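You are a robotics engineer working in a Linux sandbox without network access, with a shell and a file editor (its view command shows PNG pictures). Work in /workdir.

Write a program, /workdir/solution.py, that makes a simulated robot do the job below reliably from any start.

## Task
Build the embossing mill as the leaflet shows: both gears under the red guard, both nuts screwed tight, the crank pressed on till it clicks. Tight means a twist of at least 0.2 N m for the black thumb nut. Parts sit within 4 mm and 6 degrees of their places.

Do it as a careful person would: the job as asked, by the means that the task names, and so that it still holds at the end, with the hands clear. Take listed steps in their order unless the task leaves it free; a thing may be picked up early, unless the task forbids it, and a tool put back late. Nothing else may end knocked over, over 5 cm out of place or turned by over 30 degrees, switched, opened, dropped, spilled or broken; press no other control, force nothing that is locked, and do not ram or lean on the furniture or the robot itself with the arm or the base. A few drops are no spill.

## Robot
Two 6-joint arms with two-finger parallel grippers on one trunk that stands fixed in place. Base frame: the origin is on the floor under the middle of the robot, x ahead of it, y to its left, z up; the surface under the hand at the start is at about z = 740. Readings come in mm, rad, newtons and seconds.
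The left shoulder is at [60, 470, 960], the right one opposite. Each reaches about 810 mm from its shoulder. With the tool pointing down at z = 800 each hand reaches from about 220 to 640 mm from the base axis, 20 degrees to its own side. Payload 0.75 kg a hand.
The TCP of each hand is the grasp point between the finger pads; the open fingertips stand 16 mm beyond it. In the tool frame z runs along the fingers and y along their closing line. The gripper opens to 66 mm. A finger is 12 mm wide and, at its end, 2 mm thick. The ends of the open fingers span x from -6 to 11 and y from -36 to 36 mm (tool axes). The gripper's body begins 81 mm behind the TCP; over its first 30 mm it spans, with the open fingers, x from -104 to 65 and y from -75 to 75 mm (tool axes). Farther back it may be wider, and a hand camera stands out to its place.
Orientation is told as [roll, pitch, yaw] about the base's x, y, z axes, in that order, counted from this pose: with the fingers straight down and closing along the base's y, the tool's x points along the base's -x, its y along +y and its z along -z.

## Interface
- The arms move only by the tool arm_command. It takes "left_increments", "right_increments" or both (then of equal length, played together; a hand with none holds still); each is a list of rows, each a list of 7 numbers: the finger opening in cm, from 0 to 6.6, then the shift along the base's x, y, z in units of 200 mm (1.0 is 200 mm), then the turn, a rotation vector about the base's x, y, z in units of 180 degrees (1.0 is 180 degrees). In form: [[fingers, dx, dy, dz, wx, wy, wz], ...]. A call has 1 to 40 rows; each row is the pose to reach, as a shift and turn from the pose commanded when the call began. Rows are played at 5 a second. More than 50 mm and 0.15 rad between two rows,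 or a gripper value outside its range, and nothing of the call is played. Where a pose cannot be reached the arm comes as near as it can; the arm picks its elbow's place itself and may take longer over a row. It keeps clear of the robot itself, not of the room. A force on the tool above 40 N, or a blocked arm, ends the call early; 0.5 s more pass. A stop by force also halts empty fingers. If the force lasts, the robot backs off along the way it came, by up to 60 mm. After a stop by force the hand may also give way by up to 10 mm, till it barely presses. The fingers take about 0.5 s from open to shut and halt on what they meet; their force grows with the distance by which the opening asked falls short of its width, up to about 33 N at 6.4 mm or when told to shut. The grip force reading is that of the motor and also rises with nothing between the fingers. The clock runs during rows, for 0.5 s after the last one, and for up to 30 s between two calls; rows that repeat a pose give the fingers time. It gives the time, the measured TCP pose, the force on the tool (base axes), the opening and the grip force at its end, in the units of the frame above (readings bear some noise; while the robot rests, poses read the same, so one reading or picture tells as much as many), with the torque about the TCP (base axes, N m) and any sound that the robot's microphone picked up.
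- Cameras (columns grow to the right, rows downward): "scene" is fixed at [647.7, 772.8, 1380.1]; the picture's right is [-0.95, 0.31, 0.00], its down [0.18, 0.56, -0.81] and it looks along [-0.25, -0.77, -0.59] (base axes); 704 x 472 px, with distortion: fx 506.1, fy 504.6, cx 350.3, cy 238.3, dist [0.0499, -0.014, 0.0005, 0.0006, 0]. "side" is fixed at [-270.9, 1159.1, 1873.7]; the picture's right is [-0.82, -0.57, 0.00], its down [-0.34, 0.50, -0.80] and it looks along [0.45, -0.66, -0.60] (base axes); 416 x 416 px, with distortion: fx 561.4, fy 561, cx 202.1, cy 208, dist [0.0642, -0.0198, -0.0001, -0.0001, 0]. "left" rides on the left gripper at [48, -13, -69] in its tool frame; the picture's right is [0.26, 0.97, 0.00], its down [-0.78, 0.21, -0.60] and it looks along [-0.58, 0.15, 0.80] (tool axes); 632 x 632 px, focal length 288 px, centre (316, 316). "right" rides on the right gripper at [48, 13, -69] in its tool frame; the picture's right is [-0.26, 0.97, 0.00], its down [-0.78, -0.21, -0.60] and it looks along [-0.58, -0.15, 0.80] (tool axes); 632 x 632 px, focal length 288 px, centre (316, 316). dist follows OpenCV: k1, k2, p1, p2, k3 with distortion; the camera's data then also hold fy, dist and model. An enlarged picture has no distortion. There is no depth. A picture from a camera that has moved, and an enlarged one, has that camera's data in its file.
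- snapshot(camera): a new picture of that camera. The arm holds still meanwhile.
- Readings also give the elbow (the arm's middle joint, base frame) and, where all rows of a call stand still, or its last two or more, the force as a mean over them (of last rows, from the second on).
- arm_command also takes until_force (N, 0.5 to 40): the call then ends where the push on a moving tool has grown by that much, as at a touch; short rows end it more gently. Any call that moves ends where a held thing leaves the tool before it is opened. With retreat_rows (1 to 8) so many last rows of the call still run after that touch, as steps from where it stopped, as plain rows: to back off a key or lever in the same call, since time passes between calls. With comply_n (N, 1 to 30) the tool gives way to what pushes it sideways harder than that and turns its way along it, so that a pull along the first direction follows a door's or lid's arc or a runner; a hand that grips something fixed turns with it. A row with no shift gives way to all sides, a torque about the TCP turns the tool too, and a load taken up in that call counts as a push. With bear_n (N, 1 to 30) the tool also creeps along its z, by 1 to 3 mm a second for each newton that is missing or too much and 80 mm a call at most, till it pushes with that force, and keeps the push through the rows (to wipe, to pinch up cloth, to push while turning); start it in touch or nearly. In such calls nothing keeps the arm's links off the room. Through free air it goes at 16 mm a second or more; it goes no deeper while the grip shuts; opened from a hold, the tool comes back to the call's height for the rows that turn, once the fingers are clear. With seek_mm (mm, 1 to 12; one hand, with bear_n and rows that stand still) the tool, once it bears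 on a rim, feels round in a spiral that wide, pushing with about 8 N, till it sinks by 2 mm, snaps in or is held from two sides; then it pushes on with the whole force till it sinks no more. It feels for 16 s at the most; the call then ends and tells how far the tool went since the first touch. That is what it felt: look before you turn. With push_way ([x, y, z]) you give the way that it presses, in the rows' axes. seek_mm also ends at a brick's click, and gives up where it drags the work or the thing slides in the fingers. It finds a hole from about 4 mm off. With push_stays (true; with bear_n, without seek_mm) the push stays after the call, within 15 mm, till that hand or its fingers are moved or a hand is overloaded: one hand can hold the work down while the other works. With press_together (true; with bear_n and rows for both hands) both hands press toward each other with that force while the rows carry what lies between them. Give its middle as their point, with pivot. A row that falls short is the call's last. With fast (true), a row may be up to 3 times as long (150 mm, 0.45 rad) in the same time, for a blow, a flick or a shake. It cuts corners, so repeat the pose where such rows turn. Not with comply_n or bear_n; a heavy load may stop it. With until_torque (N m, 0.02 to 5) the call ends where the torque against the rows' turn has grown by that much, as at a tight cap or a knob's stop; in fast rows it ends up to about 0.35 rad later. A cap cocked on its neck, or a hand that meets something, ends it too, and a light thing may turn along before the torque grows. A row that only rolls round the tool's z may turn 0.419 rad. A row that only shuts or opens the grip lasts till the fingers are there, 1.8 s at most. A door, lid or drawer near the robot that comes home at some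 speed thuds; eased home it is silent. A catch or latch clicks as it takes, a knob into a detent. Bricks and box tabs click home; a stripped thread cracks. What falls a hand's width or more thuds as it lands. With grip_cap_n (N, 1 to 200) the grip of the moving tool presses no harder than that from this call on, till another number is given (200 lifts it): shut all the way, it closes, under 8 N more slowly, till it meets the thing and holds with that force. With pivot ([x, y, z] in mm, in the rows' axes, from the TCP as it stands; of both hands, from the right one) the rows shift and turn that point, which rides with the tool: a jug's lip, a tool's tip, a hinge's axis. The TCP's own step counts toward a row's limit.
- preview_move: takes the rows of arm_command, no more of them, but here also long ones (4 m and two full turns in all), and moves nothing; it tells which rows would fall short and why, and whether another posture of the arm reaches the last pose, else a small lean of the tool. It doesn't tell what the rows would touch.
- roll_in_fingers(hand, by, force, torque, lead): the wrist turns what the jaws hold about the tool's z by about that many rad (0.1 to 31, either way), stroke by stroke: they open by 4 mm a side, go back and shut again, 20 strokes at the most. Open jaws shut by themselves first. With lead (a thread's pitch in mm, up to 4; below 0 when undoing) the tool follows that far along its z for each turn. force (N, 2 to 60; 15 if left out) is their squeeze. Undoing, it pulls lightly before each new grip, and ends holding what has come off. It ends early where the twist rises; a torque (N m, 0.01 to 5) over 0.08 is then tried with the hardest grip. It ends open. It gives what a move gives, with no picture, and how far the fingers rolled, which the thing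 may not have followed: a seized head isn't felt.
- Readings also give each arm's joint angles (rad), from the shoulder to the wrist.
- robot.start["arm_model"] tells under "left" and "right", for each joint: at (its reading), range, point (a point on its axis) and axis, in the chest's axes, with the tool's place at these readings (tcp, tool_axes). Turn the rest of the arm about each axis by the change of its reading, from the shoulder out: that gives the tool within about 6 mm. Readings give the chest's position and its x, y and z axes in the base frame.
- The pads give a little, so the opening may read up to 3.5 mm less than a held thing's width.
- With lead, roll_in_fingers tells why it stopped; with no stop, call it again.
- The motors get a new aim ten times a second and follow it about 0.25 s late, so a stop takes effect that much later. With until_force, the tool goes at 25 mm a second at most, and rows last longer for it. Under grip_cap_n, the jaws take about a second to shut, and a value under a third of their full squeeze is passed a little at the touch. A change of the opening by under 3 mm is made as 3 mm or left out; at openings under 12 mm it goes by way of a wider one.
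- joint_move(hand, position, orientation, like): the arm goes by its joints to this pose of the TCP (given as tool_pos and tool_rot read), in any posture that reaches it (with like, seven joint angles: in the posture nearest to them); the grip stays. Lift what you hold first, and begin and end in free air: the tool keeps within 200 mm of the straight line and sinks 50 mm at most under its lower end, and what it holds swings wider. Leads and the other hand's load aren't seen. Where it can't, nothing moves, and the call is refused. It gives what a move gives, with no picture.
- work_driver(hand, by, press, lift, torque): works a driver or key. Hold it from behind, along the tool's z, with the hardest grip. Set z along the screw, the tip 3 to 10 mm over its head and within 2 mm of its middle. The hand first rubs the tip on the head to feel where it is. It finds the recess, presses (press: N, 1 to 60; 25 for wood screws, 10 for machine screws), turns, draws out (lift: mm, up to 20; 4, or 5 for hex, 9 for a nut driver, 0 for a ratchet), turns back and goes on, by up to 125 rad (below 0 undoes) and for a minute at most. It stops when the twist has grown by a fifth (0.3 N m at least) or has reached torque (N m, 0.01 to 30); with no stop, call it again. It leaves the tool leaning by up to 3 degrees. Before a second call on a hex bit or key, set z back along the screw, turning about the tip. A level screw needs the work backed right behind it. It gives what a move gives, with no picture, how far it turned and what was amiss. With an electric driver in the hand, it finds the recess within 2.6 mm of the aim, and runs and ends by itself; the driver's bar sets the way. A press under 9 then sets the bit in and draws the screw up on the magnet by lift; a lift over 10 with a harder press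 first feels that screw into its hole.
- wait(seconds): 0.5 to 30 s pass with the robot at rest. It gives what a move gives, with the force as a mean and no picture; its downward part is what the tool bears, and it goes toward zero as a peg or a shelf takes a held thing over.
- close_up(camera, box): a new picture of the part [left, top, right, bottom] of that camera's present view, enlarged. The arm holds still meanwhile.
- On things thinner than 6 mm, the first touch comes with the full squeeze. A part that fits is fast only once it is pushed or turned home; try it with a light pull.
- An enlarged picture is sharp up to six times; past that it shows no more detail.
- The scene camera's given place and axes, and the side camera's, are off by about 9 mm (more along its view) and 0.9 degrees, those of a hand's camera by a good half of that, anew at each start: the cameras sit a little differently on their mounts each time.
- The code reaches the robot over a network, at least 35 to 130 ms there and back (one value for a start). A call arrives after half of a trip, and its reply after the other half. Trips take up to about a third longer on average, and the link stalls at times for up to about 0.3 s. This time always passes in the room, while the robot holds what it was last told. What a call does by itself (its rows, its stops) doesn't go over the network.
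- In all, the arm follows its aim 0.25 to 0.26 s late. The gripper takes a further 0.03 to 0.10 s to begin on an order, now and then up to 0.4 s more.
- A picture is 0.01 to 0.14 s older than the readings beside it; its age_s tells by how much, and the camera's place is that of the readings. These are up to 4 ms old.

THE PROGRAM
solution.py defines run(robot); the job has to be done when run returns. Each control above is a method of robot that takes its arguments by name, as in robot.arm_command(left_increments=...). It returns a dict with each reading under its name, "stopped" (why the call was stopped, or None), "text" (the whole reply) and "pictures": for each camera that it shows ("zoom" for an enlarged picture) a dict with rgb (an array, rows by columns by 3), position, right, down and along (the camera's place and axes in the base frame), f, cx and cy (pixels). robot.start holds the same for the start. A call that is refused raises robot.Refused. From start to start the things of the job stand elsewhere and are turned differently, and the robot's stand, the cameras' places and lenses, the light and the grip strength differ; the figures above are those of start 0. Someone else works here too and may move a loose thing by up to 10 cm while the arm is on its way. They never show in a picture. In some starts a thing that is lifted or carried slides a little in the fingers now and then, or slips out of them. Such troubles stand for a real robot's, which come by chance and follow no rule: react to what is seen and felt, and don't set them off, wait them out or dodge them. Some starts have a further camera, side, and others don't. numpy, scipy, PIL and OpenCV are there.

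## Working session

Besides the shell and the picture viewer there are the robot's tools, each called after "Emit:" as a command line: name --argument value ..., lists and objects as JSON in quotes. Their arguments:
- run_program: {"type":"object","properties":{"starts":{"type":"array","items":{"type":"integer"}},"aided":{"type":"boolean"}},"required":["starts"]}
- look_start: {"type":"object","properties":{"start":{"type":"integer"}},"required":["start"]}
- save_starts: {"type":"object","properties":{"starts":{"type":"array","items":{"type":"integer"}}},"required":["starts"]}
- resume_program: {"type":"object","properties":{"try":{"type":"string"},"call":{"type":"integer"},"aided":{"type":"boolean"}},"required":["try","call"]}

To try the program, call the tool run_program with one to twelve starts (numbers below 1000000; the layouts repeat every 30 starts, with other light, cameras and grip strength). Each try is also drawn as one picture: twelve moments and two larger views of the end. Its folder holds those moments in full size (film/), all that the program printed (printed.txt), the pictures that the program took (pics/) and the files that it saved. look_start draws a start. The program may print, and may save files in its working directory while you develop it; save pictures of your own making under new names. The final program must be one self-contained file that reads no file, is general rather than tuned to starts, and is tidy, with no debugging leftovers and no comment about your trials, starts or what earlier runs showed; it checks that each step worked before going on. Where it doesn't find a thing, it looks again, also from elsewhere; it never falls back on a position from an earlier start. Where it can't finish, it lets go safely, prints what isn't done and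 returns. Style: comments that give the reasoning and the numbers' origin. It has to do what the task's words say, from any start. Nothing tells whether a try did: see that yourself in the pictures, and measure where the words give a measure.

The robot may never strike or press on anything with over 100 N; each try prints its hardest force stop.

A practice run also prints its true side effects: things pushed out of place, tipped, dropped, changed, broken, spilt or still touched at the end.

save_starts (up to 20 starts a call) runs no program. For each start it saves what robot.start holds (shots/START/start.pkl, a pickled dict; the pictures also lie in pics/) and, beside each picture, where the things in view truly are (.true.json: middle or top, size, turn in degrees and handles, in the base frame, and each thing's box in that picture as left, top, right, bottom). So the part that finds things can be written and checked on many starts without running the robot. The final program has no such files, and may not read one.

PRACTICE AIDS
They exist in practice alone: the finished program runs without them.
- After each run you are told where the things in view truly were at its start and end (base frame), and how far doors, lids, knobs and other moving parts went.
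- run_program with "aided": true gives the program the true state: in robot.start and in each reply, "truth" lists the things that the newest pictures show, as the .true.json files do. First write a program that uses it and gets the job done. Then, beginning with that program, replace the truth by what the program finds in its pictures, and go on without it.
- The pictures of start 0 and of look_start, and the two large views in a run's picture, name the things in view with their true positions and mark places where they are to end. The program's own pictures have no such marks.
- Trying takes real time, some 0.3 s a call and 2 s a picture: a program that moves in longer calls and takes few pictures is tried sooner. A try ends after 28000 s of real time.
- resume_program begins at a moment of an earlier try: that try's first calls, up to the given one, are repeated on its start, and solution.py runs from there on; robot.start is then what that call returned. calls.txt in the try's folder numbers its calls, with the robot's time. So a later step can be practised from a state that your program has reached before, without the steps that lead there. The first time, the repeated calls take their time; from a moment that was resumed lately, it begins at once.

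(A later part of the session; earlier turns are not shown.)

```bash
cd /workdir && cat src/a_geometry.py src/b_shapes.py src/c_models.py
```

```text
import itertools
import os

os.environ.setdefault('OPENBLAS_NUM_THREADS', '1')      # the matrices are small; more threads only wait

import cv2
import numpy as np
from scipy.spatial.transform import Rotation

cv2.setNumThreads(1)

# ----------------------------------------------------------------------------------------
# Poses. All lengths are mm, all angles rad. A pose is a 4 x 4 matrix; a small change of a
# pose is six numbers (shift, then turn about the pose's own origin) in the outer frame's axes.
# ----------------------------------------------------------------------------------------

DEG = np.pi / 180
TABLE_Z = 740.0
UP = np.array([0.0, 0.0, 1.0])


def rot_x(a):
    c, s = np.cos(a), np.sin(a)
    return np.array([[1, 0, 0], [0, c, -s], [0, s, c]])


def rot_y(a):
    c, s = np.cos(a), np.sin(a)
    return np.array([[c, 0, s], [0, 1, 0], [-s, 0, c]])


def rot_z(a):
    c, s = np.cos(a), np.sin(a)
    return np.array([[c, -s, 0], [s, c, 0], [0, 0, 1]])


def rot_exp(w):
    return cv2.Rodrigues(np.asarray(w, float))[0]


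def rot_log(R):
    return Rotation.from_matrix(R).as_rotvec()


def pose(p=(0, 0, 0), R=None):
    T = np.eye(4)
    T[:3, 3] = p
    if R is not None:
        T[:3, :3] = R
    return T


def inv(T):
    return pose(-T[:3, :3].T @ T[:3, 3], T[:3, :3].T)


def apply(T, P):
    return np.asarray(P, float) @ T[:3, :3].T + T[:3, 3]


def apply_each(poses, point):
    return poses[..., :3, :3] @ np.asarray(point, float) + poses[..., :3, 3]


def nudge(T, d):
    return pose(T[:3, 3] + d[:3], rot_exp(d[3:]) @ T[:3, :3])


def shifted(T, d):
    return pose(T[:3, 3] + d, T[:3, :3])


def change(A, B):
    """The six numbers that take pose A to pose B."""
    return np.r_[B[:3, 3] - A[:3, 3], rot_log(B[:3, :3] @ A[:3, :3].T)]


def norm(v):
    return float(np.linalg.norm(v))


def unit(v):
    v = np.asarray(v, float)
    return v / np.maximum(np.linalg.norm(v, axis=-1, keepdims=True), 1e-12)


def skew(v):
    return np.array([[0, -v[2], v[1]], [v[2], 0, -v[0]], [-v[1], v[0], 0]])


def wrap(a):
    return (a + np.pi) % (2 * np.pi) - np.pi


def spread(mm, deg):
    """Covariance of a pose from standard deviations (one number or one for each axis)."""
    return np.diag(np.r_[np.broadcast_to(mm, 3), np.broadcast_to(deg, 3) * DEG] ** 2)


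def carry(arm):
    """Maps a small change of one pose to that of a pose fixed to it, `arm` away."""
    A = np.eye(6)
    A[:3, 3:] = -skew(arm)
    return A


def turned(R):
    """Maps a small change of a pose into axes turned by R."""
    return np.kron(np.eye(2), R)
# ----------------------------------------------------------------------------------------
# Shapes. A thing is a union of convex solids less some convex cuts. The same shape gives the
# edges that are looked for in pictures, hides what lies behind it, and keeps the hands away.
# ----------------------------------------------------------------------------------------

class Solid:
    """The convex body between two matching polygons."""

    def __init__(self, first, second, edges=True):
        self.corners = np.vstack([first, second]).astype(float)
        self.edges = edges
        a, b = np.split(self.corners, 2)
        a2, b2 = np.roll(a, -1, 0), np.roll(b, -1, 0)
        normals = unit(np.vstack([np.cross(b2 - a, b - a2), np.cross(a, a2).sum(0), np.cross(b, b2).sum(0)]))
        middles = np.vstack([(a + a2 + b + b2) / 4, a.mean(0), b.mean(0)])
        self.normals = normals * np.sign(((middles - self.corners.mean(0)) * normals).sum(1))[:, None]
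        self.offsets = (self.corners @ self.normals.T).max(0)

    def edge_list(self):
        """(corner, corner, face, face) for each edge."""
        k = len(self.corners) // 2
        for i in range(k):
            j = (i + 1) % k
            yield from ((i, j, i, k), (k + i, k + j, i, k + 1), (j, k + j, i, j))


def prism(outline, axis, low, high, edges=True):
    """The outline, given in the two other axes in rising order, drawn out along `axis`."""
    outline = np.asarray(outline, float)
    return Solid(np.insert(outline, axis, low, 1), np.insert(outline, axis, high, 1), edges)


def box(x, y, z, edges=True):
    return prism([(x[0], y[0]), (x[1], y[0]), (x[1], y[1]), (x[0], y[1])], 2, *z, edges)


def circle(r, centre=(0, 0), sides=24, first=0.0, last=None):
    if last is None:
        a = np.arange(sides) * 2 * np.pi / sides
    else:
        a = np.linspace(first, last, sides + 1)
    return np.c_[np.cos(a), np.sin(a)] * r + centre


def cone(r_low, r_high, axis, low, high, centre=(0, 0), sides=24):
    return Solid(np.insert(circle(r_low, centre, sides), axis, low, 1),
                 np.insert(circle(r_high, centre, sides), axis, high, 1))


def rounded(x, y, r):
    corners = ((x[1] - r, y[1] - r), (x[0] + r, y[1] - r), (x[0] + r, y[0] + r), (x[1] - r, y[0] + r))
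    return np.vstack([circle(r, c, 4, i * np.pi / 2, (i + 1) * np.pi / 2) for i, c in enumerate(corners)])


class Shape:
    def __init__(self, solids, cuts=(), step=2.5):
        self.solids, self.cuts, self.step = list(solids), list(cuts), step
        bodies = self.solids + self.cuts
        self.normals = np.vstack([s.normals for s in bodies]).astype(np.float32)
        self.offsets = np.concatenate([s.offsets for s in bodies]).astype(np.float32)
        self.starts = np.cumsum([0] + [len(s.offsets) for s in bodies])[:-1]
        self.corners = np.vstack([s.corners for s in self.solids])
        self.low, self.high = self.corners.min(0), self.corners.max(0)
        self.middle = (self.low + self.high) / 2
        self.radius = np.linalg.norm(self.corners - self.middle, axis=1).max()
        self._sample_edges(bodies, step)
        self._sample_skin()

    def distance(self, P):
        """How far points lie outside the shape (below 0: inside); too small off its corners."""
        d = np.maximum.reduceat(self.normals @ P.T.astype(np.float32) - self.offsets[:, None], self.starts)
        n = len(self.solids)
        out = d[:n].min(0)
        return np.maximum(out, -d[n:].min(0)) if self.cuts else out

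    def hides(self, P, eye, grow=0.0):
        """Which of the points cannot be seen from `eye` for this shape, made `grow` thicker."""
        if len(P) > 10000:      # in lots, to spare memory
            return np.concatenate([self.hides(lot, eye, grow) for lot in np.array_split(P, len(P) // 5000)])
        at = self.normals @ P.T.astype(np.float32) - self.offsets[:, None] - np.float32(grow)
        rate = self.normals @ (eye - P).T.astype(np.float32)
        rate[rate == 0] = 1e-9
        t = -at / rate
        enter = np.maximum.reduceat(np.where(rate < 0, t, 0), self.starts).clip(0, None)
        leave = np.minimum.reduceat(np.where(rate > 0, t, 1), self.starts).clip(None, 1)
        n = len(self.solids)
        hit = enter[:n] < leave[:n]
        for c in range(n, len(self.starts)):
            hit &= ~((enter[c] <= enter[:n] + 1e-3) & (leave[c] >= leave[:n] - 1e-3))
        return hit.any(0)

    def _sample_edges(self, bodies, step):
        ends, share, faces = [], [], []
        first = 0
        for body in bodies:
            owed = 0.5
            for i, j, f, g in body.edge_list() if body.edges else ():
                length = norm(body.corners[i] - body.corners[j]) / step
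                n = int(length + owed) if length < 1 else round(length)
                owed = (length + owed) % 1 if length < 1 else owed
                for k in range(n):
                    ends.append((first + i, first + j))
                    share.append((k + 0.5) / n)
                    faces.append((body.normals[f], body.normals[g]))
            first += len(body.corners)
        ends, share = np.array(ends, int).reshape(-1, 2), np.array(share)[:, None]
        faces = np.array(faces).reshape(-1, 2, 3)
        corners = np.vstack([s.corners for s in bodies])
        a, b = corners[ends[:, 0]], corners[ends[:, 1]]
        P, along = a + (b - a) * share, unit(b - a)
        # A small ring round each sample tells a real edge from a seam between two solids.
        angle = (np.arange(16) + 0.37) * np.pi / 8
        ring = (faces[:, 0, None] * np.cos(angle)[:, None]
                + np.cross(along, faces[:, 0])[:, None] * np.sin(angle)[:, None])
        free = np.array([self.distance(P + 0.3 * ring[:, k]) > 0 for k in range(16)]).T
        count = free.sum(1)
        smooth = (faces[:, 0] * faces[:, 1]).sum(1) > np.cos(32 * DEG)
        keep = np.where(smooth, count >= 8, (count >= 2) & (count <= 14) & (abs(count - 8) >= 2))
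        self.points, self.along, self.faces = P[keep], along[keep], faces[keep]
        self.smooth, self.outward = smooth[keep], unit((ring * free[..., None]).sum(1))[keep]

    def _sample_skin(self):
        """Points on the surface, about 5 mm apart, for tests of clearance."""
        P = [self.corners]
        for body in self.solids:
            a, b = np.split(body.corners, 2)
            k = len(a)
            for i in range(k):
                j = (i + 1) % k
                quads = [(a[i], a[j], b[i], b[j])] + [(e[i], e[j], e.mean(0), e.mean(0)) for e in (a, b)]
                for p, q, r, s in quads:
                    u = np.linspace(0, 1, int(max(norm(q - p), norm(s - r)) / 4) + 2)[:, None, None]
                    v = np.linspace(0, 1, int(max(norm(r - p), norm(s - q)) / 4) + 2)[None, :, None]
                    P.append(((p + (q - p) * u) * (1 - v) + (r + (s - r) * u) * v).reshape(-1, 3))
        P = np.vstack(P)
        P = P[np.sort(np.unique(np.floor(P / 5 + 0.13), axis=0, return_index=True)[1])]
        self.skin = P[np.abs(self.distance(P)) < 0.3]

    def visible_edges(self, eye):
        """Indices of the edge samples that show from `eye` (in the shape's own frame)."""
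        facing = np.einsum('nkd,nd->nk', self.faces, eye - self.points) > 0
        index = np.flatnonzero(np.where(self.smooth, facing[:, 0] != facing[:, 1], True))
        return index[~self.hides(self.points[index] + 0.25 * self.outward[index], eye)]


class Wire:
    """Straight edges alone, all of them in view."""

    def __init__(self, segments, step=1.5):
        points = [np.linspace(a, b, int(norm(np.subtract(a, b)) / step) + 2)[1:-1] for a, b in segments]
        self.points = np.vstack(points)
        self.along = np.vstack([[unit(p[-1] - p[0])] * len(p) for p in points])
        self.middle, self.radius = np.zeros(3), np.linalg.norm(self.points, axis=1).max()

    def visible_edges(self, eye):
        return np.arange(len(self.points))
# ----------------------------------------------------------------------------------------
# The kit and the hand. All sizes are measured from close-up pictures, to about 0.2 mm.
# The mill's frame has its origin on the table midway between the posts, x along the rollers
# toward the crank and z up. Each part's frame has the mill's axes when the part is in place.
# ----------------------------------------------------------------------------------------

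POST_X, POST_TOP, SLOT_FLOOR = 44.0, 99.3, 35.4
DECK_Z, SOCKET_FLOOR = 16.7, 4.8
STUD_Y, STUD_TOP, PIN_TOP = 18.0, 115.8, 106.5


def base_shape():
    solids = [prism(rounded((-84, 64), (-72, 72), 8.3), 2, 0, DECK_Z)]
    cuts = [box((-76.1, -56.6), (-25.2, 25.2), (SOCKET_FLOOR, DECK_Z))]
    for s in (1, -1):
        x = sorted((s * 37.3, s * 50.7))
        solids.append(prism([(-33.4, DECK_Z), (33.4, DECK_Z), (23.9, SLOT_FLOOR), (-23.9, SLOT_FLOOR)], 0, *x))
        cuts.append(box((-12, 12), sorted((s * 42.9, s * 57.0)), (SOCKET_FLOOR, DECK_Z)))
        for t in (1, -1):
            post = [(11.5, SLOT_FLOOR), (23.9, SLOT_FLOOR), (23.9, 98), (22.9, POST_TOP), (12.5, POST_TOP), (11.5, 98)]
            solids.append(prism(np.multiply(post, (t, 1)), 0, *x))
            top, centre = STUD_TOP if s == t else PIN_TOP, (s * POST_X, t * STUD_Y)
            solids += [cone(2.9, 2.9, 2, POST_TOP, top - 1.8, centre, 12), cone(2.9, 2, 2, top - 1.8, top, centre, 12)]
    return Shape(solids, cuts, 3.0)


def bearing_shape(height, grooves, inset=0.0):
    """Where rounded edges glint, they show `inset` within the true outline."""
    x, y, z = 10.4 - inset, 15 - inset, height / 2 - inset
    solids = [box((-7.55, 7.55), (-11, 11), (-z, z))] + [box(flange, (-y, y), (-z, z)) for flange in ((-x, -7.55), (7.55, x))]
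    cuts = [prism(circle(6.2, (0, 0), 10, 0, -s * np.pi) + (0, s * z), 0, -x, x) for s in grooves]
    return Shape(solids, cuts, 1.4)


def roller_shape(end):
    """The gear's teeth show no steady edge, so it only takes up room."""
    return Shape([cone(15, 15, 0, -30.2, 30.2, sides=32), cone(14.2, 15, 0, -31, -30.2, sides=32),
                  cone(15, 14.2, 0, 30.2, 31, sides=32), cone(6, 6, 0, -59, -31), cone(6, 6, 0, 31, end),
                  prism(circle(16.6), 0, -67, -59, edges=False)], (), 2.0)


def crank_shape():
    """The origin is the bore's mouth; the arm points along -z."""
    knob = (0, -48.5)
    arm = np.vstack([circle(10, (0, 0), 8, 0, np.pi), circle(7.2, knob, 8, np.pi, 2 * np.pi)])
    return Shape([cone(10, 10, 0, 0, 17.7), prism(arm, 0, 17.7, 23.6), cone(6, 10, 0, 23.6, 29, knob),
                  cone(10, 10, 0, 29, 56.5, knob), cone(10, 6, 0, 56.5, 62, knob)], [cone(6.2, 6.2, 0, 0, 12)], 2.0)


SHAPES = {
    'base': base_shape(),
    'bronze': bearing_shape(14, [1], 0.15),
    'spacer': bearing_shape(31, [1, -1]),
    'white': bearing_shape(18, [-1]),
    'steel': roller_shape(55),
    'brass': roller_shape(73),
    'plate': Shape([prism(rounded((-54, 54), (-25, 25), 3), 2, -4, 4)],
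                   [cone(3.55, 3.55, 2, -4, 4, (s * POST_X, t * STUD_Y), 16) for s in (1, -1) for t in (1, -1)], 2.0),
    'nut': Shape([cone(12.7, 12.7, 2, -3.2, 6, sides=32), cone(12.7, 12, 2, 6, 7, sides=32),
                  cone(9, 9, 2, -7, -3.2)], [cone(3, 3, 2, -7, 3, sides=12)], 1.2),
    'guard': Shape([box((-9.4, 9.4), (-25, 25), (0, 99))],
                   [box((-6.4, 9.4), (-22.1, 22.1), (0, 96.2)), box((-6.4, 40), (-22.1, 22.1), (-30, 96.2), edges=False)], 2.5),
    'table': Shape([box((-29, 29), (-22, 22), (52.8, 60)), box((-11.6, 11.6), (-6.75, 6.75), (0, 52.8))], (), 2.0),
    'crank': crank_shape(),
}

TIP_Z, TIP_X = 16.5, 2.9        # the middle of the fingertips in the tool frame
FULL_GAP = 66.0


def finger_inside(z):
    """The inner faces part toward the hand, so a flat-sided thing is pinched by the tips."""
    return 0.103 * (TIP_Z - z)


def finger_shape(side):
    def section(x_low, x_high, y_out, z):
        y_in = finger_inside(z)
        return [(x_low, side * y_in, z), (x_high, side * y_in, z), (x_high, side * y_out, z), (x_low, side * y_out, z)]

    sections = [section(-2, 7.8, 1.2, TIP_Z), section(-20.5, 17.7, 25.5, -35), section(-25, 28, 28, -47),
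                section(-26, 32, 28, -58), section(-21, 27, 28, -81)]
    return Shape([Solid(a, b) for a, b in zip(sections, sections[1:])], (), 4.0)


def finger_edges():
    """The straight edges of the open fingers' inner faces, their windows and their backs."""
    segments = []
    for side in (1, -1):
        def at(x, z, back=0.0):
            return x, side * (FULL_GAP / 2 + 0.05 + 0.014 * x + finger_inside(z) + back), z

        front, rear, window = at(7.84, TIP_Z), at(-2.03, TIP_Z), at(1.44, -1.06)
        segments += [(front, rear), (rear, at(-24.36, -46)), (front, at(16.71, -30)),
                     (at(7.84, TIP_Z, 1.11), at(16.71, -30, 18.25)), (window, at(-16.75, -52)), (window, at(9.09, -40))]
    return Wire(segments)


FINGERS = {side: finger_shape(side) for side in (1, -1)}
FINGER_EDGES = finger_edges()
# The rail, the motor and wrist, the block on the far side, and the hand camera on its stalk.
PALM = Shape([box((-24, 30), (-75, 75), (-104, -80)), box((-32, 30), (-32, 32), (-222, -104)),
              box((-105, -32), (-24, 24), (-140, -96)), box((30, 66), (-26, 26), (-94, -66))], (), 6.0)
```

```bash
cd /workdir && cat src/d_vision.py src/e_arm.py
```

```text
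# ----------------------------------------------------------------------------------------
# Pictures: fitting the edges of a shape to one picture. Poses here are in the camera's frame
# (x to the picture's right, y down, z along the view).
# ----------------------------------------------------------------------------------------

class Picture:
    """An undistorted picture with its lens data."""

    def __init__(self, rgb, f, cx, cy):
        self.rgb, self.f = rgb, float(f)
        self.centre = np.array([cx, cy]) - 0.5      # the given centre counts from a pixel's corner
        self.size = np.array(rgb.shape[1::-1])
        self._levels = {}

    def level(self, shrink):
        """The picture made smaller, in logarithms so that edges in dark parts count as well."""
        if shrink not in self._levels:
            image = self.rgb.astype(np.float32)
            if shrink > 1:
                image = cv2.resize(image, None, fx=1 / shrink, fy=1 / shrink, interpolation=cv2.INTER_AREA)
            self._levels[shrink] = np.log(cv2.GaussianBlur(image, (0, 0), 0.8 if shrink == 1 else 0.5) + 25)
        return self._levels[shrink]

    def forget(self):
        self._levels.clear()

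    def project(self, P):
        return P[..., :2] / np.maximum(P[..., 2:], 1.0) * self.f + self.centre

    def rays(self, uv):
        uv = (np.asarray(uv, float) - self.centre) / self.f
        return np.concatenate([uv, np.ones_like(uv[..., :1])], -1)

    def holds(self, uv, border=0):
        return ((uv >= border) & (uv <= self.size - 1 - border)).all(-1)

    def edge_strength(self, uv, normal, reach, shrink):
        """Colour change across each edge sample, at -reach to +reach small pixels from it."""
        steps = np.arange(-reach - 1, reach + 2)[None, :, None]
        line = ((uv + 0.5) / shrink - 0.5)[:, None] + normal[:, None] * steps
        side = (normal[:, ::-1] * (1.5, -1.5))[:, None]
        image = self.level(shrink)
        rows = [cv2.remap(image, (line + k * side).astype(np.float32), None, cv2.INTER_LINEAR,
                          borderMode=cv2.BORDER_REPLICATE) for k in (-1, 0, 1)]
        mean = sum(rows) / 3
        across = np.linalg.norm(mean[:, 2:] - mean[:, :-2], axis=2) / 2
        lengthwise = np.linalg.norm(rows[2] - rows[0], axis=2)[:, 1:-1] / 3
        return across, lengthwise


def outline(shape, T, picture, blockers=()):
    """The edge samples in view: indices, points in the camera's frame, pixels and normals."""
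    index = shape.visible_edges(inv(T)[:3, 3])
    P = apply(T, shape.points[index])
    keep = (P[:, 2] > 15) & picture.holds(picture.project(P), 3)
    for other, place, grow in blockers:
        if keep.any():
            back = inv(place)
            keep[keep] = ~other.hides(apply(back, P[keep]), back[:3, 3], grow)
    along = shape.along[index] @ T[:3, :3].T
    flat = along[:, :2] - P[:, :2] / P[:, 2:] * along[:, 2:]
    keep &= np.linalg.norm(flat, axis=1) > 0.2
    P, flat = P[keep], unit(flat[keep])
    return index[keep], P, picture.project(P), flat[:, ::-1] * (1, -1)


def edge_candidates(picture, uv, normal, reach, shrink):
    """The three clearest edges near each sample: offsets in pixels, and how sure each is."""
    across, lengthwise = picture.edge_strength(uv, normal, reach, shrink)
    left, mid, right = across[:, :-2], across[:, 1:-1], across[:, 2:]
    # 0.03 is the log change per pixel of wood grain and soft shadows; real edges are well above.
    sure = (mid ** 2 - 2 * lengthwise[:, 1:-1] ** 2).clip(0, None) / (mid ** 2 + 0.03 ** 2)
    sure = np.where((mid >= left) & (mid > right), sure * (0.6 + 0.4 * mid / (mid.max(1, keepdims=True) + 1e-9)), 0)
    offset = np.arange(-reach + 1, reach) + ((left - right) / np.minimum(2 * (left - 2 * mid + right), -1e-9)).clip(-1, 1)
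    best = np.argsort(-sure, axis=1)[:, :3]
    return np.take_along_axis(offset, best, 1) * shrink, np.take_along_axis(sure, best, 1)


class Fit:
    """A pose found in a picture: `info` is what the picture alone tells (inverse covariance)."""

    def __init__(self, T, info, score, count):
        self.T, self.info, self.score, self.count = T, info, score, count
        self.cov = None


def fit_edges(shape, T, picture, prior, cov, blockers=(), reach_mm=3.0):
    """Moves the shape from T till its edges lie on the picture's, held lightly to `prior`."""
    scale = picture.f / max(apply(T, shape.middle)[2], 30.0)
    held = np.linalg.inv(cov)
    finest = max(1.0, 0.12 * scale)
    sigma = max(reach_mm * scale / 2, finest)
    fit = Fit(T, np.zeros((6, 6)), 0.0, 0)
    last = 0
    while last < 2:
        last += sigma <= finest
        shrink = 4 if sigma > 10 else 2 if sigma > 4 or scale > 9 else 1
        index, P, uv, normal = outline(shape, T, picture, blockers)
        if len(index) < 8:
            return Fit(T, np.zeros((6, 6)), 0.0, 0)
        offset, sure = edge_candidates(picture, uv, normal, int(2.5 * sigma / shrink) + 3, shrink)
        push = np.c_[normal, -(normal * P[:, :2]).sum(1) / P[:, 2]] * (picture.f / P[:, 2:])
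        J = np.c_[push, np.cross(P - T[:3, 3], push)]
        start, d = change(prior, T), np.zeros(6)
        for _ in range(4):
            miss = offset - (J @ d)[:, None]
            near = sure * np.exp(-0.5 * (miss / sigma) ** 2)
            weight = near * near.max(1, keepdims=True) / (near.sum(1, keepdims=True) + 1e-9)
            # Neighbouring samples err alike, so each counts as a third of one.
            weight = weight / (3 * sigma ** 2)
            info = (J * weight.sum(1)[:, None]).T @ J
            d = np.linalg.solve(info + held, J.T @ (weight * offset).sum(1) - held @ start)
        T = nudge(T, d)
        fit = Fit(T, info, float(near.max(1).mean()), len(index))
        sigma = max(sigma * 0.6, finest)
    return fit


class EdgeMap:
    """For each pixel of a part of a picture, how well an edge of each of 12 directions fits."""

    def __init__(self, picture, centre, half, shrink):
        self.shrink = shrink
        n = int(half / shrink) + 1
        self.corner = np.round((centre + 0.5) / shrink - 0.5).astype(int) - n
        M = np.float32([[1, 0, -self.corner[0]], [0, 1, -self.corner[1]]])
        image = cv2.warpAffine(picture.level(shrink), M, (2 * n + 1, 2 * n + 1), borderMode=cv2.BORDER_REPLICATE)
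        gx, gy = (cv2.Scharr(image, -1, *d) / 32 for d in ((1, 0), (0, 1)))
        xx, yy, xy = (gx * gx).sum(2), (gy * gy).sum(2), (gx * gy).sum(2)
        angle = np.arctan2(2 * xy, xx - yy)
        energy = np.hypot(xx - yy, 2 * xy)
        crest = energy / (cv2.dilate(energy, np.ones((3, 3))) + 1e-9)
        strength = energy / (energy + 0.045 ** 2) * crest
        self.maps = np.empty((12,) + energy.shape, np.float32)
        for k in range(12):
            match = strength * np.exp(5 * (np.cos(angle - k * np.pi / 6) - 1))
            self.maps[k] = cv2.GaussianBlur(cv2.dilate(match, np.ones((2, 2))), (0, 0), 0.8)
        self.maps -= 0.5 * self.maps.mean(0)

    def scan(self, uv, normal, reach):
        """Mean fit of the samples for every shift up to `reach` small pixels."""
        cell = np.round((uv + 0.5) / self.shrink).astype(int) - self.corner - reach
        turn = np.round(np.arctan2(normal[:, 1], normal[:, 0]) * 12 / np.pi).astype(int) % 12
        windows = np.lib.stride_tricks.sliding_window_view(self.maps, (2 * reach + 1,) * 2, (1, 2))
        ok = ((cell >= 0) & (cell < windows.shape[1])).all(1)
        return windows[turn[ok], cell[ok, 1], cell[ok, 0]].sum(0) / max(len(uv), 1)


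def search(shape, guesses, picture, reach_mm, blockers=(), keep=3):
    """Slides each guessed pose over the picture; gives the best few as (match, pose)."""
    middle = np.mean([apply(T, shape.middle) for T in guesses], 0)
    scale = picture.f / max(middle[2], 30.0)
    # The shape is matched at about 25 to 50 small pixels from its middle to its rim.
    shrink = int(np.clip(round(scale * min(shape.radius / 24, 1.6)), 1, 8))
    reach = int(reach_mm * scale / shrink) + 1
    edges = EdgeMap(picture, picture.project(middle), min((1.5 * shape.radius + reach_mm + 8) * scale, 900), shrink)
    found = []
    for T in guesses:
        _, _, uv, normal = outline(shape, T, picture, blockers)
        if len(uv) < 8:
            continue
        thin = slice(None, None, len(uv) // 130 + 1)
        match = edges.scan(uv[thin], normal[thin], reach)
        v, u = np.unravel_index(match.argmax(), match.shape)
        at = apply(T, shape.middle)
        R = rot_exp(np.cross(unit(at), unit(picture.rays(picture.project(at) + np.array([u - reach, v - reach]) * shrink))))
        found.append((float(match[v, u]), pose(R=R) @ T))
    return sorted(found, key=lambda m: -m[0])[:keep]
# ----------------------------------------------------------------------------------------
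# One arm: its linkage, what its readings get wrong, and its moves.
# ----------------------------------------------------------------------------------------

REAL_JOINTS = [0, 1, 3, 4, 5, 6]            # the third of the seven readings is a fixed joint
UPPER_ARM = np.array([59.5, 0, 300.0])      # link lengths as in robot.start["arm_model"]
FOREARM, HAND_LENGTH = 300.0, 199.8
DOWN = np.diag([-1.0, 1.0, -1.0])           # the tool's axes at roll, pitch and yaw 0


class Linkage:
    def __init__(self, name, start):
        model = start['arm_model'][name]
        self.sign = -1 if name == 'left' else 1
        self.shoulder = np.add(start['chest position'], model['point'][1]).round()
        self.low, self.high = np.array(model['range'])[REAL_JOINTS].T

    def frames(self, q):
        """The tool's pose, with each joint's axis and a point on it."""
        s = self.sign
        R1 = rot_z(s * q[0])
        R2 = R1 @ rot_y(q[1])
        R3 = R2 @ rot_y(q[2])
        R4 = R3 @ rot_z(s * q[3])
        R6 = R4 @ rot_y(q[4]) @ rot_z(s * q[5])
        elbow = self.shoulder + R2 @ UPPER_ARM
        wrist = elbow + FOREARM * R3[:, 2]
        axes = np.array([s * UP, R1[:, 1], R1[:, 1], s * R3[:, 2], R4[:, 1], s * R6[:, 2]])
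        points = np.array([self.shoulder, self.shoulder, elbow, wrist, wrist, wrist])
        return pose(wrist + HAND_LENGTH * R6[:, 2], R6), axes, points

    def forward(self, q):
        return self.frames(q)[0]

    def inverse(self, T):
        """Joint angles (elbow up) for one pose or a stack of them; nan where it is too far."""
        R, w = T[..., :3, :3], T[..., :3, 3] - HAND_LENGTH * T[..., :3, 2] - self.shoulder
        upper, offset = norm(UPPER_ARM), np.arctan2(UPPER_ARM[0], UPPER_ARM[2])
        cosine = ((w * w).sum(-1) - upper ** 2 - FOREARM ** 2) / (2 * upper * FOREARM)
        bend = np.arccos(np.where(abs(cosine) <= 1, cosine, np.nan))
        heading = np.arctan2(w[..., 1], w[..., 0])
        lift = (np.arctan2(np.hypot(w[..., 0], w[..., 1]), w[..., 2]) - offset
                - np.arctan2(FOREARM * np.sin(bend), upper + FOREARM * np.cos(bend)))
        pitch = lift + bend + offset
        c, s = np.cos(heading), np.sin(heading)
        forearm = np.stack([np.stack([c * np.cos(pitch), s * np.cos(pitch), -np.sin(pitch)], -1),
                            np.stack([-s, c, 0 * c], -1),
                            np.stack([c * np.sin(pitch), s * np.sin(pitch), np.cos(pitch)], -1)], -2)
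        M = forearm @ R
        return np.stack([self.sign * heading, lift, bend + offset, self.sign * np.arctan2(M[..., 1, 2], M[..., 0, 2]),
                         np.arccos(M[..., 2, 2].clip(-1, 1)), self.sign * np.arctan2(M[..., 2, 1], -M[..., 2, 0])], -1)


# The joints' springiness (N m per rad), from how far the tool gives under known pushes.
STIFFNESS = np.array([170.0, 300.0, 500.0, 100.0, 300.0, 30.0])
# What the readings get wrong, as standard deviations over many pictures of a standing thing:
# six joint zeros (rad), the shoulder's place (mm) and its lean about x and y (rad).
READING_ERRORS = np.array([0.015, 0.007, 0.007, 0.065, 0.04, 0.035, 8, 8, 2, 0.006, 0.006])
ENCODER_NOISE = 0.0006          # rad: 4096 counts a turn, read to three decimals
ROW_MM, ROW_RAD = 46.0, 0.14    # just under the limits between two rows


def camera_pose(data):
    return pose(data['position'], Rotation.from_matrix(np.c_[data['right'], data['down'], data['along']]).as_matrix())


class Setback(Exception):
    """A step did not work out; the job looks again and plans anew."""


class Arm(Linkage):
    def __init__(self, robot, name):
        super().__init__(name, robot.start)
        self.robot, self.name = robot, name
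        self.errors = np.zeros(11)
        self.held = self.hold = None    # the thing in the fingers, and its pose in the tool's frame
        self.resistance = np.zeros(3)   # N, a force on the tool that the next move has to overcome
        self.hold_score = 0.0           # how well that pose fitted the last picture of it
        self.opening, self.squeeze = FULL_GAP, 200      # what is asked of the fingers
        self.trim = np.zeros(6)         # what the model of the joints' lag has missed of late
        self.clicks = 0                 # how often a catch was heard while this arm moved
        self.stalls = 0                 # how often it was stopped while it pulled the base
        self.read(robot.start)
        self.aim = self.q - self.lag(self.q, 0)
        self.adrift = False             # since a stop, the command is only known to some millimetres
        self.pictures = 0
        self.mount = self.told_mount = inv(self.forward(self.q)) @ camera_pose(robot.start['pictures'][name])

    def read(self, reply):
        self.q = np.array(reply[self.name + '_joint angles'])[REAL_JOINTS]
        self.gap = reply[self.name + '_finger_gap']
        self.force = np.array(reply[self.name + '_wrist_force'])
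        self.twist = reply[self.name + '_wrist_torque'][2]
        self.clicks += any('heard' in line and ('snap' in line or 'click' in line) for line in reply['text'].splitlines())
        return reply

    def read_picture(self, data):
        """A picture comes without joint readings, but its camera's told place gives them away.
        Where the robot reckons that camera to sit on the hand is averaged over all pictures."""
        told = camera_pose(data)
        self.pictures += 1
        self.told_mount = nudge(self.told_mount, change(self.told_mount, inv(self.forward(self.q)) @ told) / self.pictures)
        q = self.inverse(told @ inv(self.told_mount))
        if not np.isnan(q).any():       # as it can be with the arm stretched
            self.q = self.q + wrap(q - self.q)

    # --- where the hand truly is ---

    def footing(self, errors):
        R = rot_x(errors[9]) @ rot_y(errors[10])
        return pose(self.shoulder + errors[6:9] - R @ self.shoulder, R)

    def tool(self, q=None, errors=None):
        """The tool's true pose at these joint readings."""
        errors = self.errors if errors is None else errors
        return self.footing(errors) @ self.forward((self.q if q is None else q) + errors[:6])

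    def solve(self, T):
        """The joint readings at which the tool truly has this pose (or these poses)."""
        q = self.inverse(inv(self.footing(self.errors)) @ T) - self.errors[:6]
        q[..., 5] = wrap(q[..., 5])
        return q

    # --- moving ---

    def lag(self, q, way):
        """Reading minus command for joints at rest after moving `way` (-1 to 1 for each).

        The numbers are fitted to free moves: a sag with the weight on each joint, and a band
        of friction that the joint has to be pulled across whenever it turns round.
        """
        T, axes, points = self.frames(q)
        elbow, wrist = points[2], points[3]
        masses = ((0.8, 0.35 * self.shoulder + 0.65 * elbow, 1), (0.73, 0.475 * elbow + 0.525 * wrist, 2),
                  (0.715, apply(T, (-7, 0, -117)), 5))
        own = sum(np.cross(at - points, -9.81e-3 * kg * UP) * (np.arange(6) <= last)[:, None] for kg, at, last in masses)
        own = (own * axes).sum(1)
        load = self.resistance - UP * (self.held.kind.weight if self.held else 0.0)
        held = (np.cross(T[:3, 3] - points, load / 1000) * axes).sum(1)
        sag = np.array([0, 2.75 + 3.3 * own[1], 6, 13 * own[3], 0, 0]) / 1000 + held / STIFFNESS
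        band = np.array([2.7, 10.0 + 1.8 * (own[1] + held[1]), 6.5, 2.5, 4.2, 3.0]) / 1000
        return sag - band * way + self.trim

    def play(self, aims, **options):
        """Sends joint commands as rows. Gives the reason of a stop, or None."""
        for first in range(0, len(aims), 40):
            start = self.forward(self.aim)
            steps = [change(start, self.forward(aim)) for aim in aims[first:first + 40]]
            rows = [[self.opening / 10, *(d[:3] / 200), *(d[3:] / np.pi)] for d in steps]
            reply = self.read(self.robot.arm_command(**{self.name + '_increments': rows}, **options))
            self.aim = aims[first:first + 40][-1]
            if reply['stopped']:
                self.aim, self.adrift = self.q.copy(), True
                return reply['stopped']
        return None

    def row_size(self, a, b):
        """How many rows it takes at the least from one joint command to the next."""
        d = change(self.forward(a), self.forward(b))
        return max(norm(d[:3]) / ROW_MM, norm(d[3:]) / ROW_RAD, abs(b - a).max() / 0.2)

    def follow(self, path, hold=2, fast=False, ease=1, **options):
        """Goes through these joint readings, a row for each (`ease` rows for the first), leading
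        each joint by its lag."""
        if np.isnan(path).any():
            raise Setback('out of reach')
        aims, at, way, longest = [], self.q, np.zeros(6), 3 if fast else 1
        for q in path:
            moves = abs(q - at) > 0.001
            way, at = np.where(moves, np.sign(q - at), way), np.where(moves, q, at)
            aim = (q - self.lag(q, way)).clip(self.low + 0.02, self.high - 0.02)
            before = aims[-1] if aims else self.aim
            size = sum(self.row_size(before + (aim - before) * t, before + (aim - before) * (t + 0.5)) for t in (0, 0.5))
            n = int(size / longest * 1.05) + (1 if aims else ease)
            rows = np.linspace(before, aim, n + 1)
            while max(map(self.row_size, rows, rows[1:])) > longest:        # the tool's speed is not even
                rows = np.linspace(before, aim, len(rows) + 1)
            aims += list(rows[1:])
        # A joint left at the edge of its band would creep on, so the command ends in the middle.
        aims += [aims[-1]] * hold + [(path[-1] - self.lag(path[-1], 0)).clip(self.low + 0.02, self.high - 0.02)]
        return self.play(aims, fast=fast, **options)

    def retrim(self, q):
        """After a move through free air to `q`. A third of the miss is bias, the rest is chance."""
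        if not self.adrift:
            self.trim = (self.trim + (self.q - q) / 3).clip(-0.02, 0.02)

    def swing(self, goals, fast=False):
        """Goes by the joints through these readings, easing in and out."""
        stops = [self.q] + list(goals)
        knots = np.r_[0, np.cumsum([sum(self.row_size(a + (b - a) * t, a + (b - a) * (t + 0.25)) for t in np.arange(4) / 4)
                                    for a, b in zip(stops, stops[1:])])]
        n = int(knots[-1] / (2.2 if fast else 0.8)) + 2
        t = np.arange(1, n + 1) / n
        along = knots[-1] * (t - 0.04 * np.sin(2 * np.pi * t))
        return self.follow(np.array([np.interp(along, knots, column) for column in np.transpose(stops)]).T, fast=fast)

    def line(self, T, step_mm=15.0, start=None):
        """Joint readings along the straight line to pose T."""
        start = self.tool() if start is None else start
        d = change(start, T)
        n = int(max(norm(d[:3]) / step_mm, norm(d[3:]) / 0.1)) + 1
        path = self.solve(np.array([nudge(start, d * (k + 1) / n) for k in range(n)]))
        path[:, 5] = self.q[5] + np.cumsum(wrap(np.diff(np.r_[self.q[5], path[:, 5]])))
        return path

    def settle(self, T, mm, tries=2):
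        """Goes straight to T, and steps again till the readings are that near. Gives the miss."""
        for _ in range(tries):
            path = self.line(T)
            stopped = self.follow(path)
            miss = change(self.tool(), T)
            if norm(miss[:3]) < 8:
                self.retrim(path[-1])
            note('settle', miss[:3], miss[3:] / DEG, (self.q - self.solve(T)) * 1000, stopped or '')
            if stopped or (norm(miss[:3]) < mm and norm(miss[3:]) < 0.01 * mm):
                break
        return miss

    def sway(self, point, shifts):
        """Moves a point that rides with the tool by these few millimetres, one after the other.

        A shoulder that turns round misses by up to 5 mm in height. So it always goes on down, the
        elbow rests, and the waist and the wrist do the rest: the tool turns by a degree or two.
        """
        _, axes, points = self.frames(self.q + self.errors[:6])
        path = [self.q]
        for shift in shifts:
            effect = np.vstack([np.cross(axes, point - points).T, 40 * axes.T]) * (1, 1, 0, 1, 1, 1)
            step = np.linalg.pinv(effect)[:, :3] @ shift
            if step[1] < 0.0015:
                effect[2] = effect[:, 1] = 0
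                step = np.linalg.pinv(effect)[:, :3] @ shift
                step[1] = 0.0015
            path += list(np.linspace(path[-1], path[-1] + step, int(norm(shift) / 2) + 2)[1:])
        return self.follow(path[1:])

    def grip(self, opening, newtons=200):
        """Opens or shuts the fingers; 200 N stands for their full squeeze."""
        options = {} if newtons == self.squeeze else {'grip_cap_n': newtons}
        self.opening, self.squeeze = opening, newtons
        if self.play([self.aim] * 2, **options):        # a stop halts the fingers, too
            self.rest()
            self.play([self.aim] * 2)

    def rest(self):
        """Sets the command anew to where the arm is: stops and feeling moves leave it unknown."""
        self.jump(self.q - self.lag(self.q, 0))

    def jump(self, aim):
        """Lets the robot go by its own path to a joint command."""
        self.aim, self.adrift, T = aim, False, self.forward(aim)
        angles = Rotation.from_matrix(T[:3, :3] @ DOWN).as_euler('xyz')
        self.read(self.robot.joint_move(hand=self.name, position=list(T[:3, 3]), orientation=list(angles),
                                        like=list(np.insert(self.aim, 2, 0))))
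```

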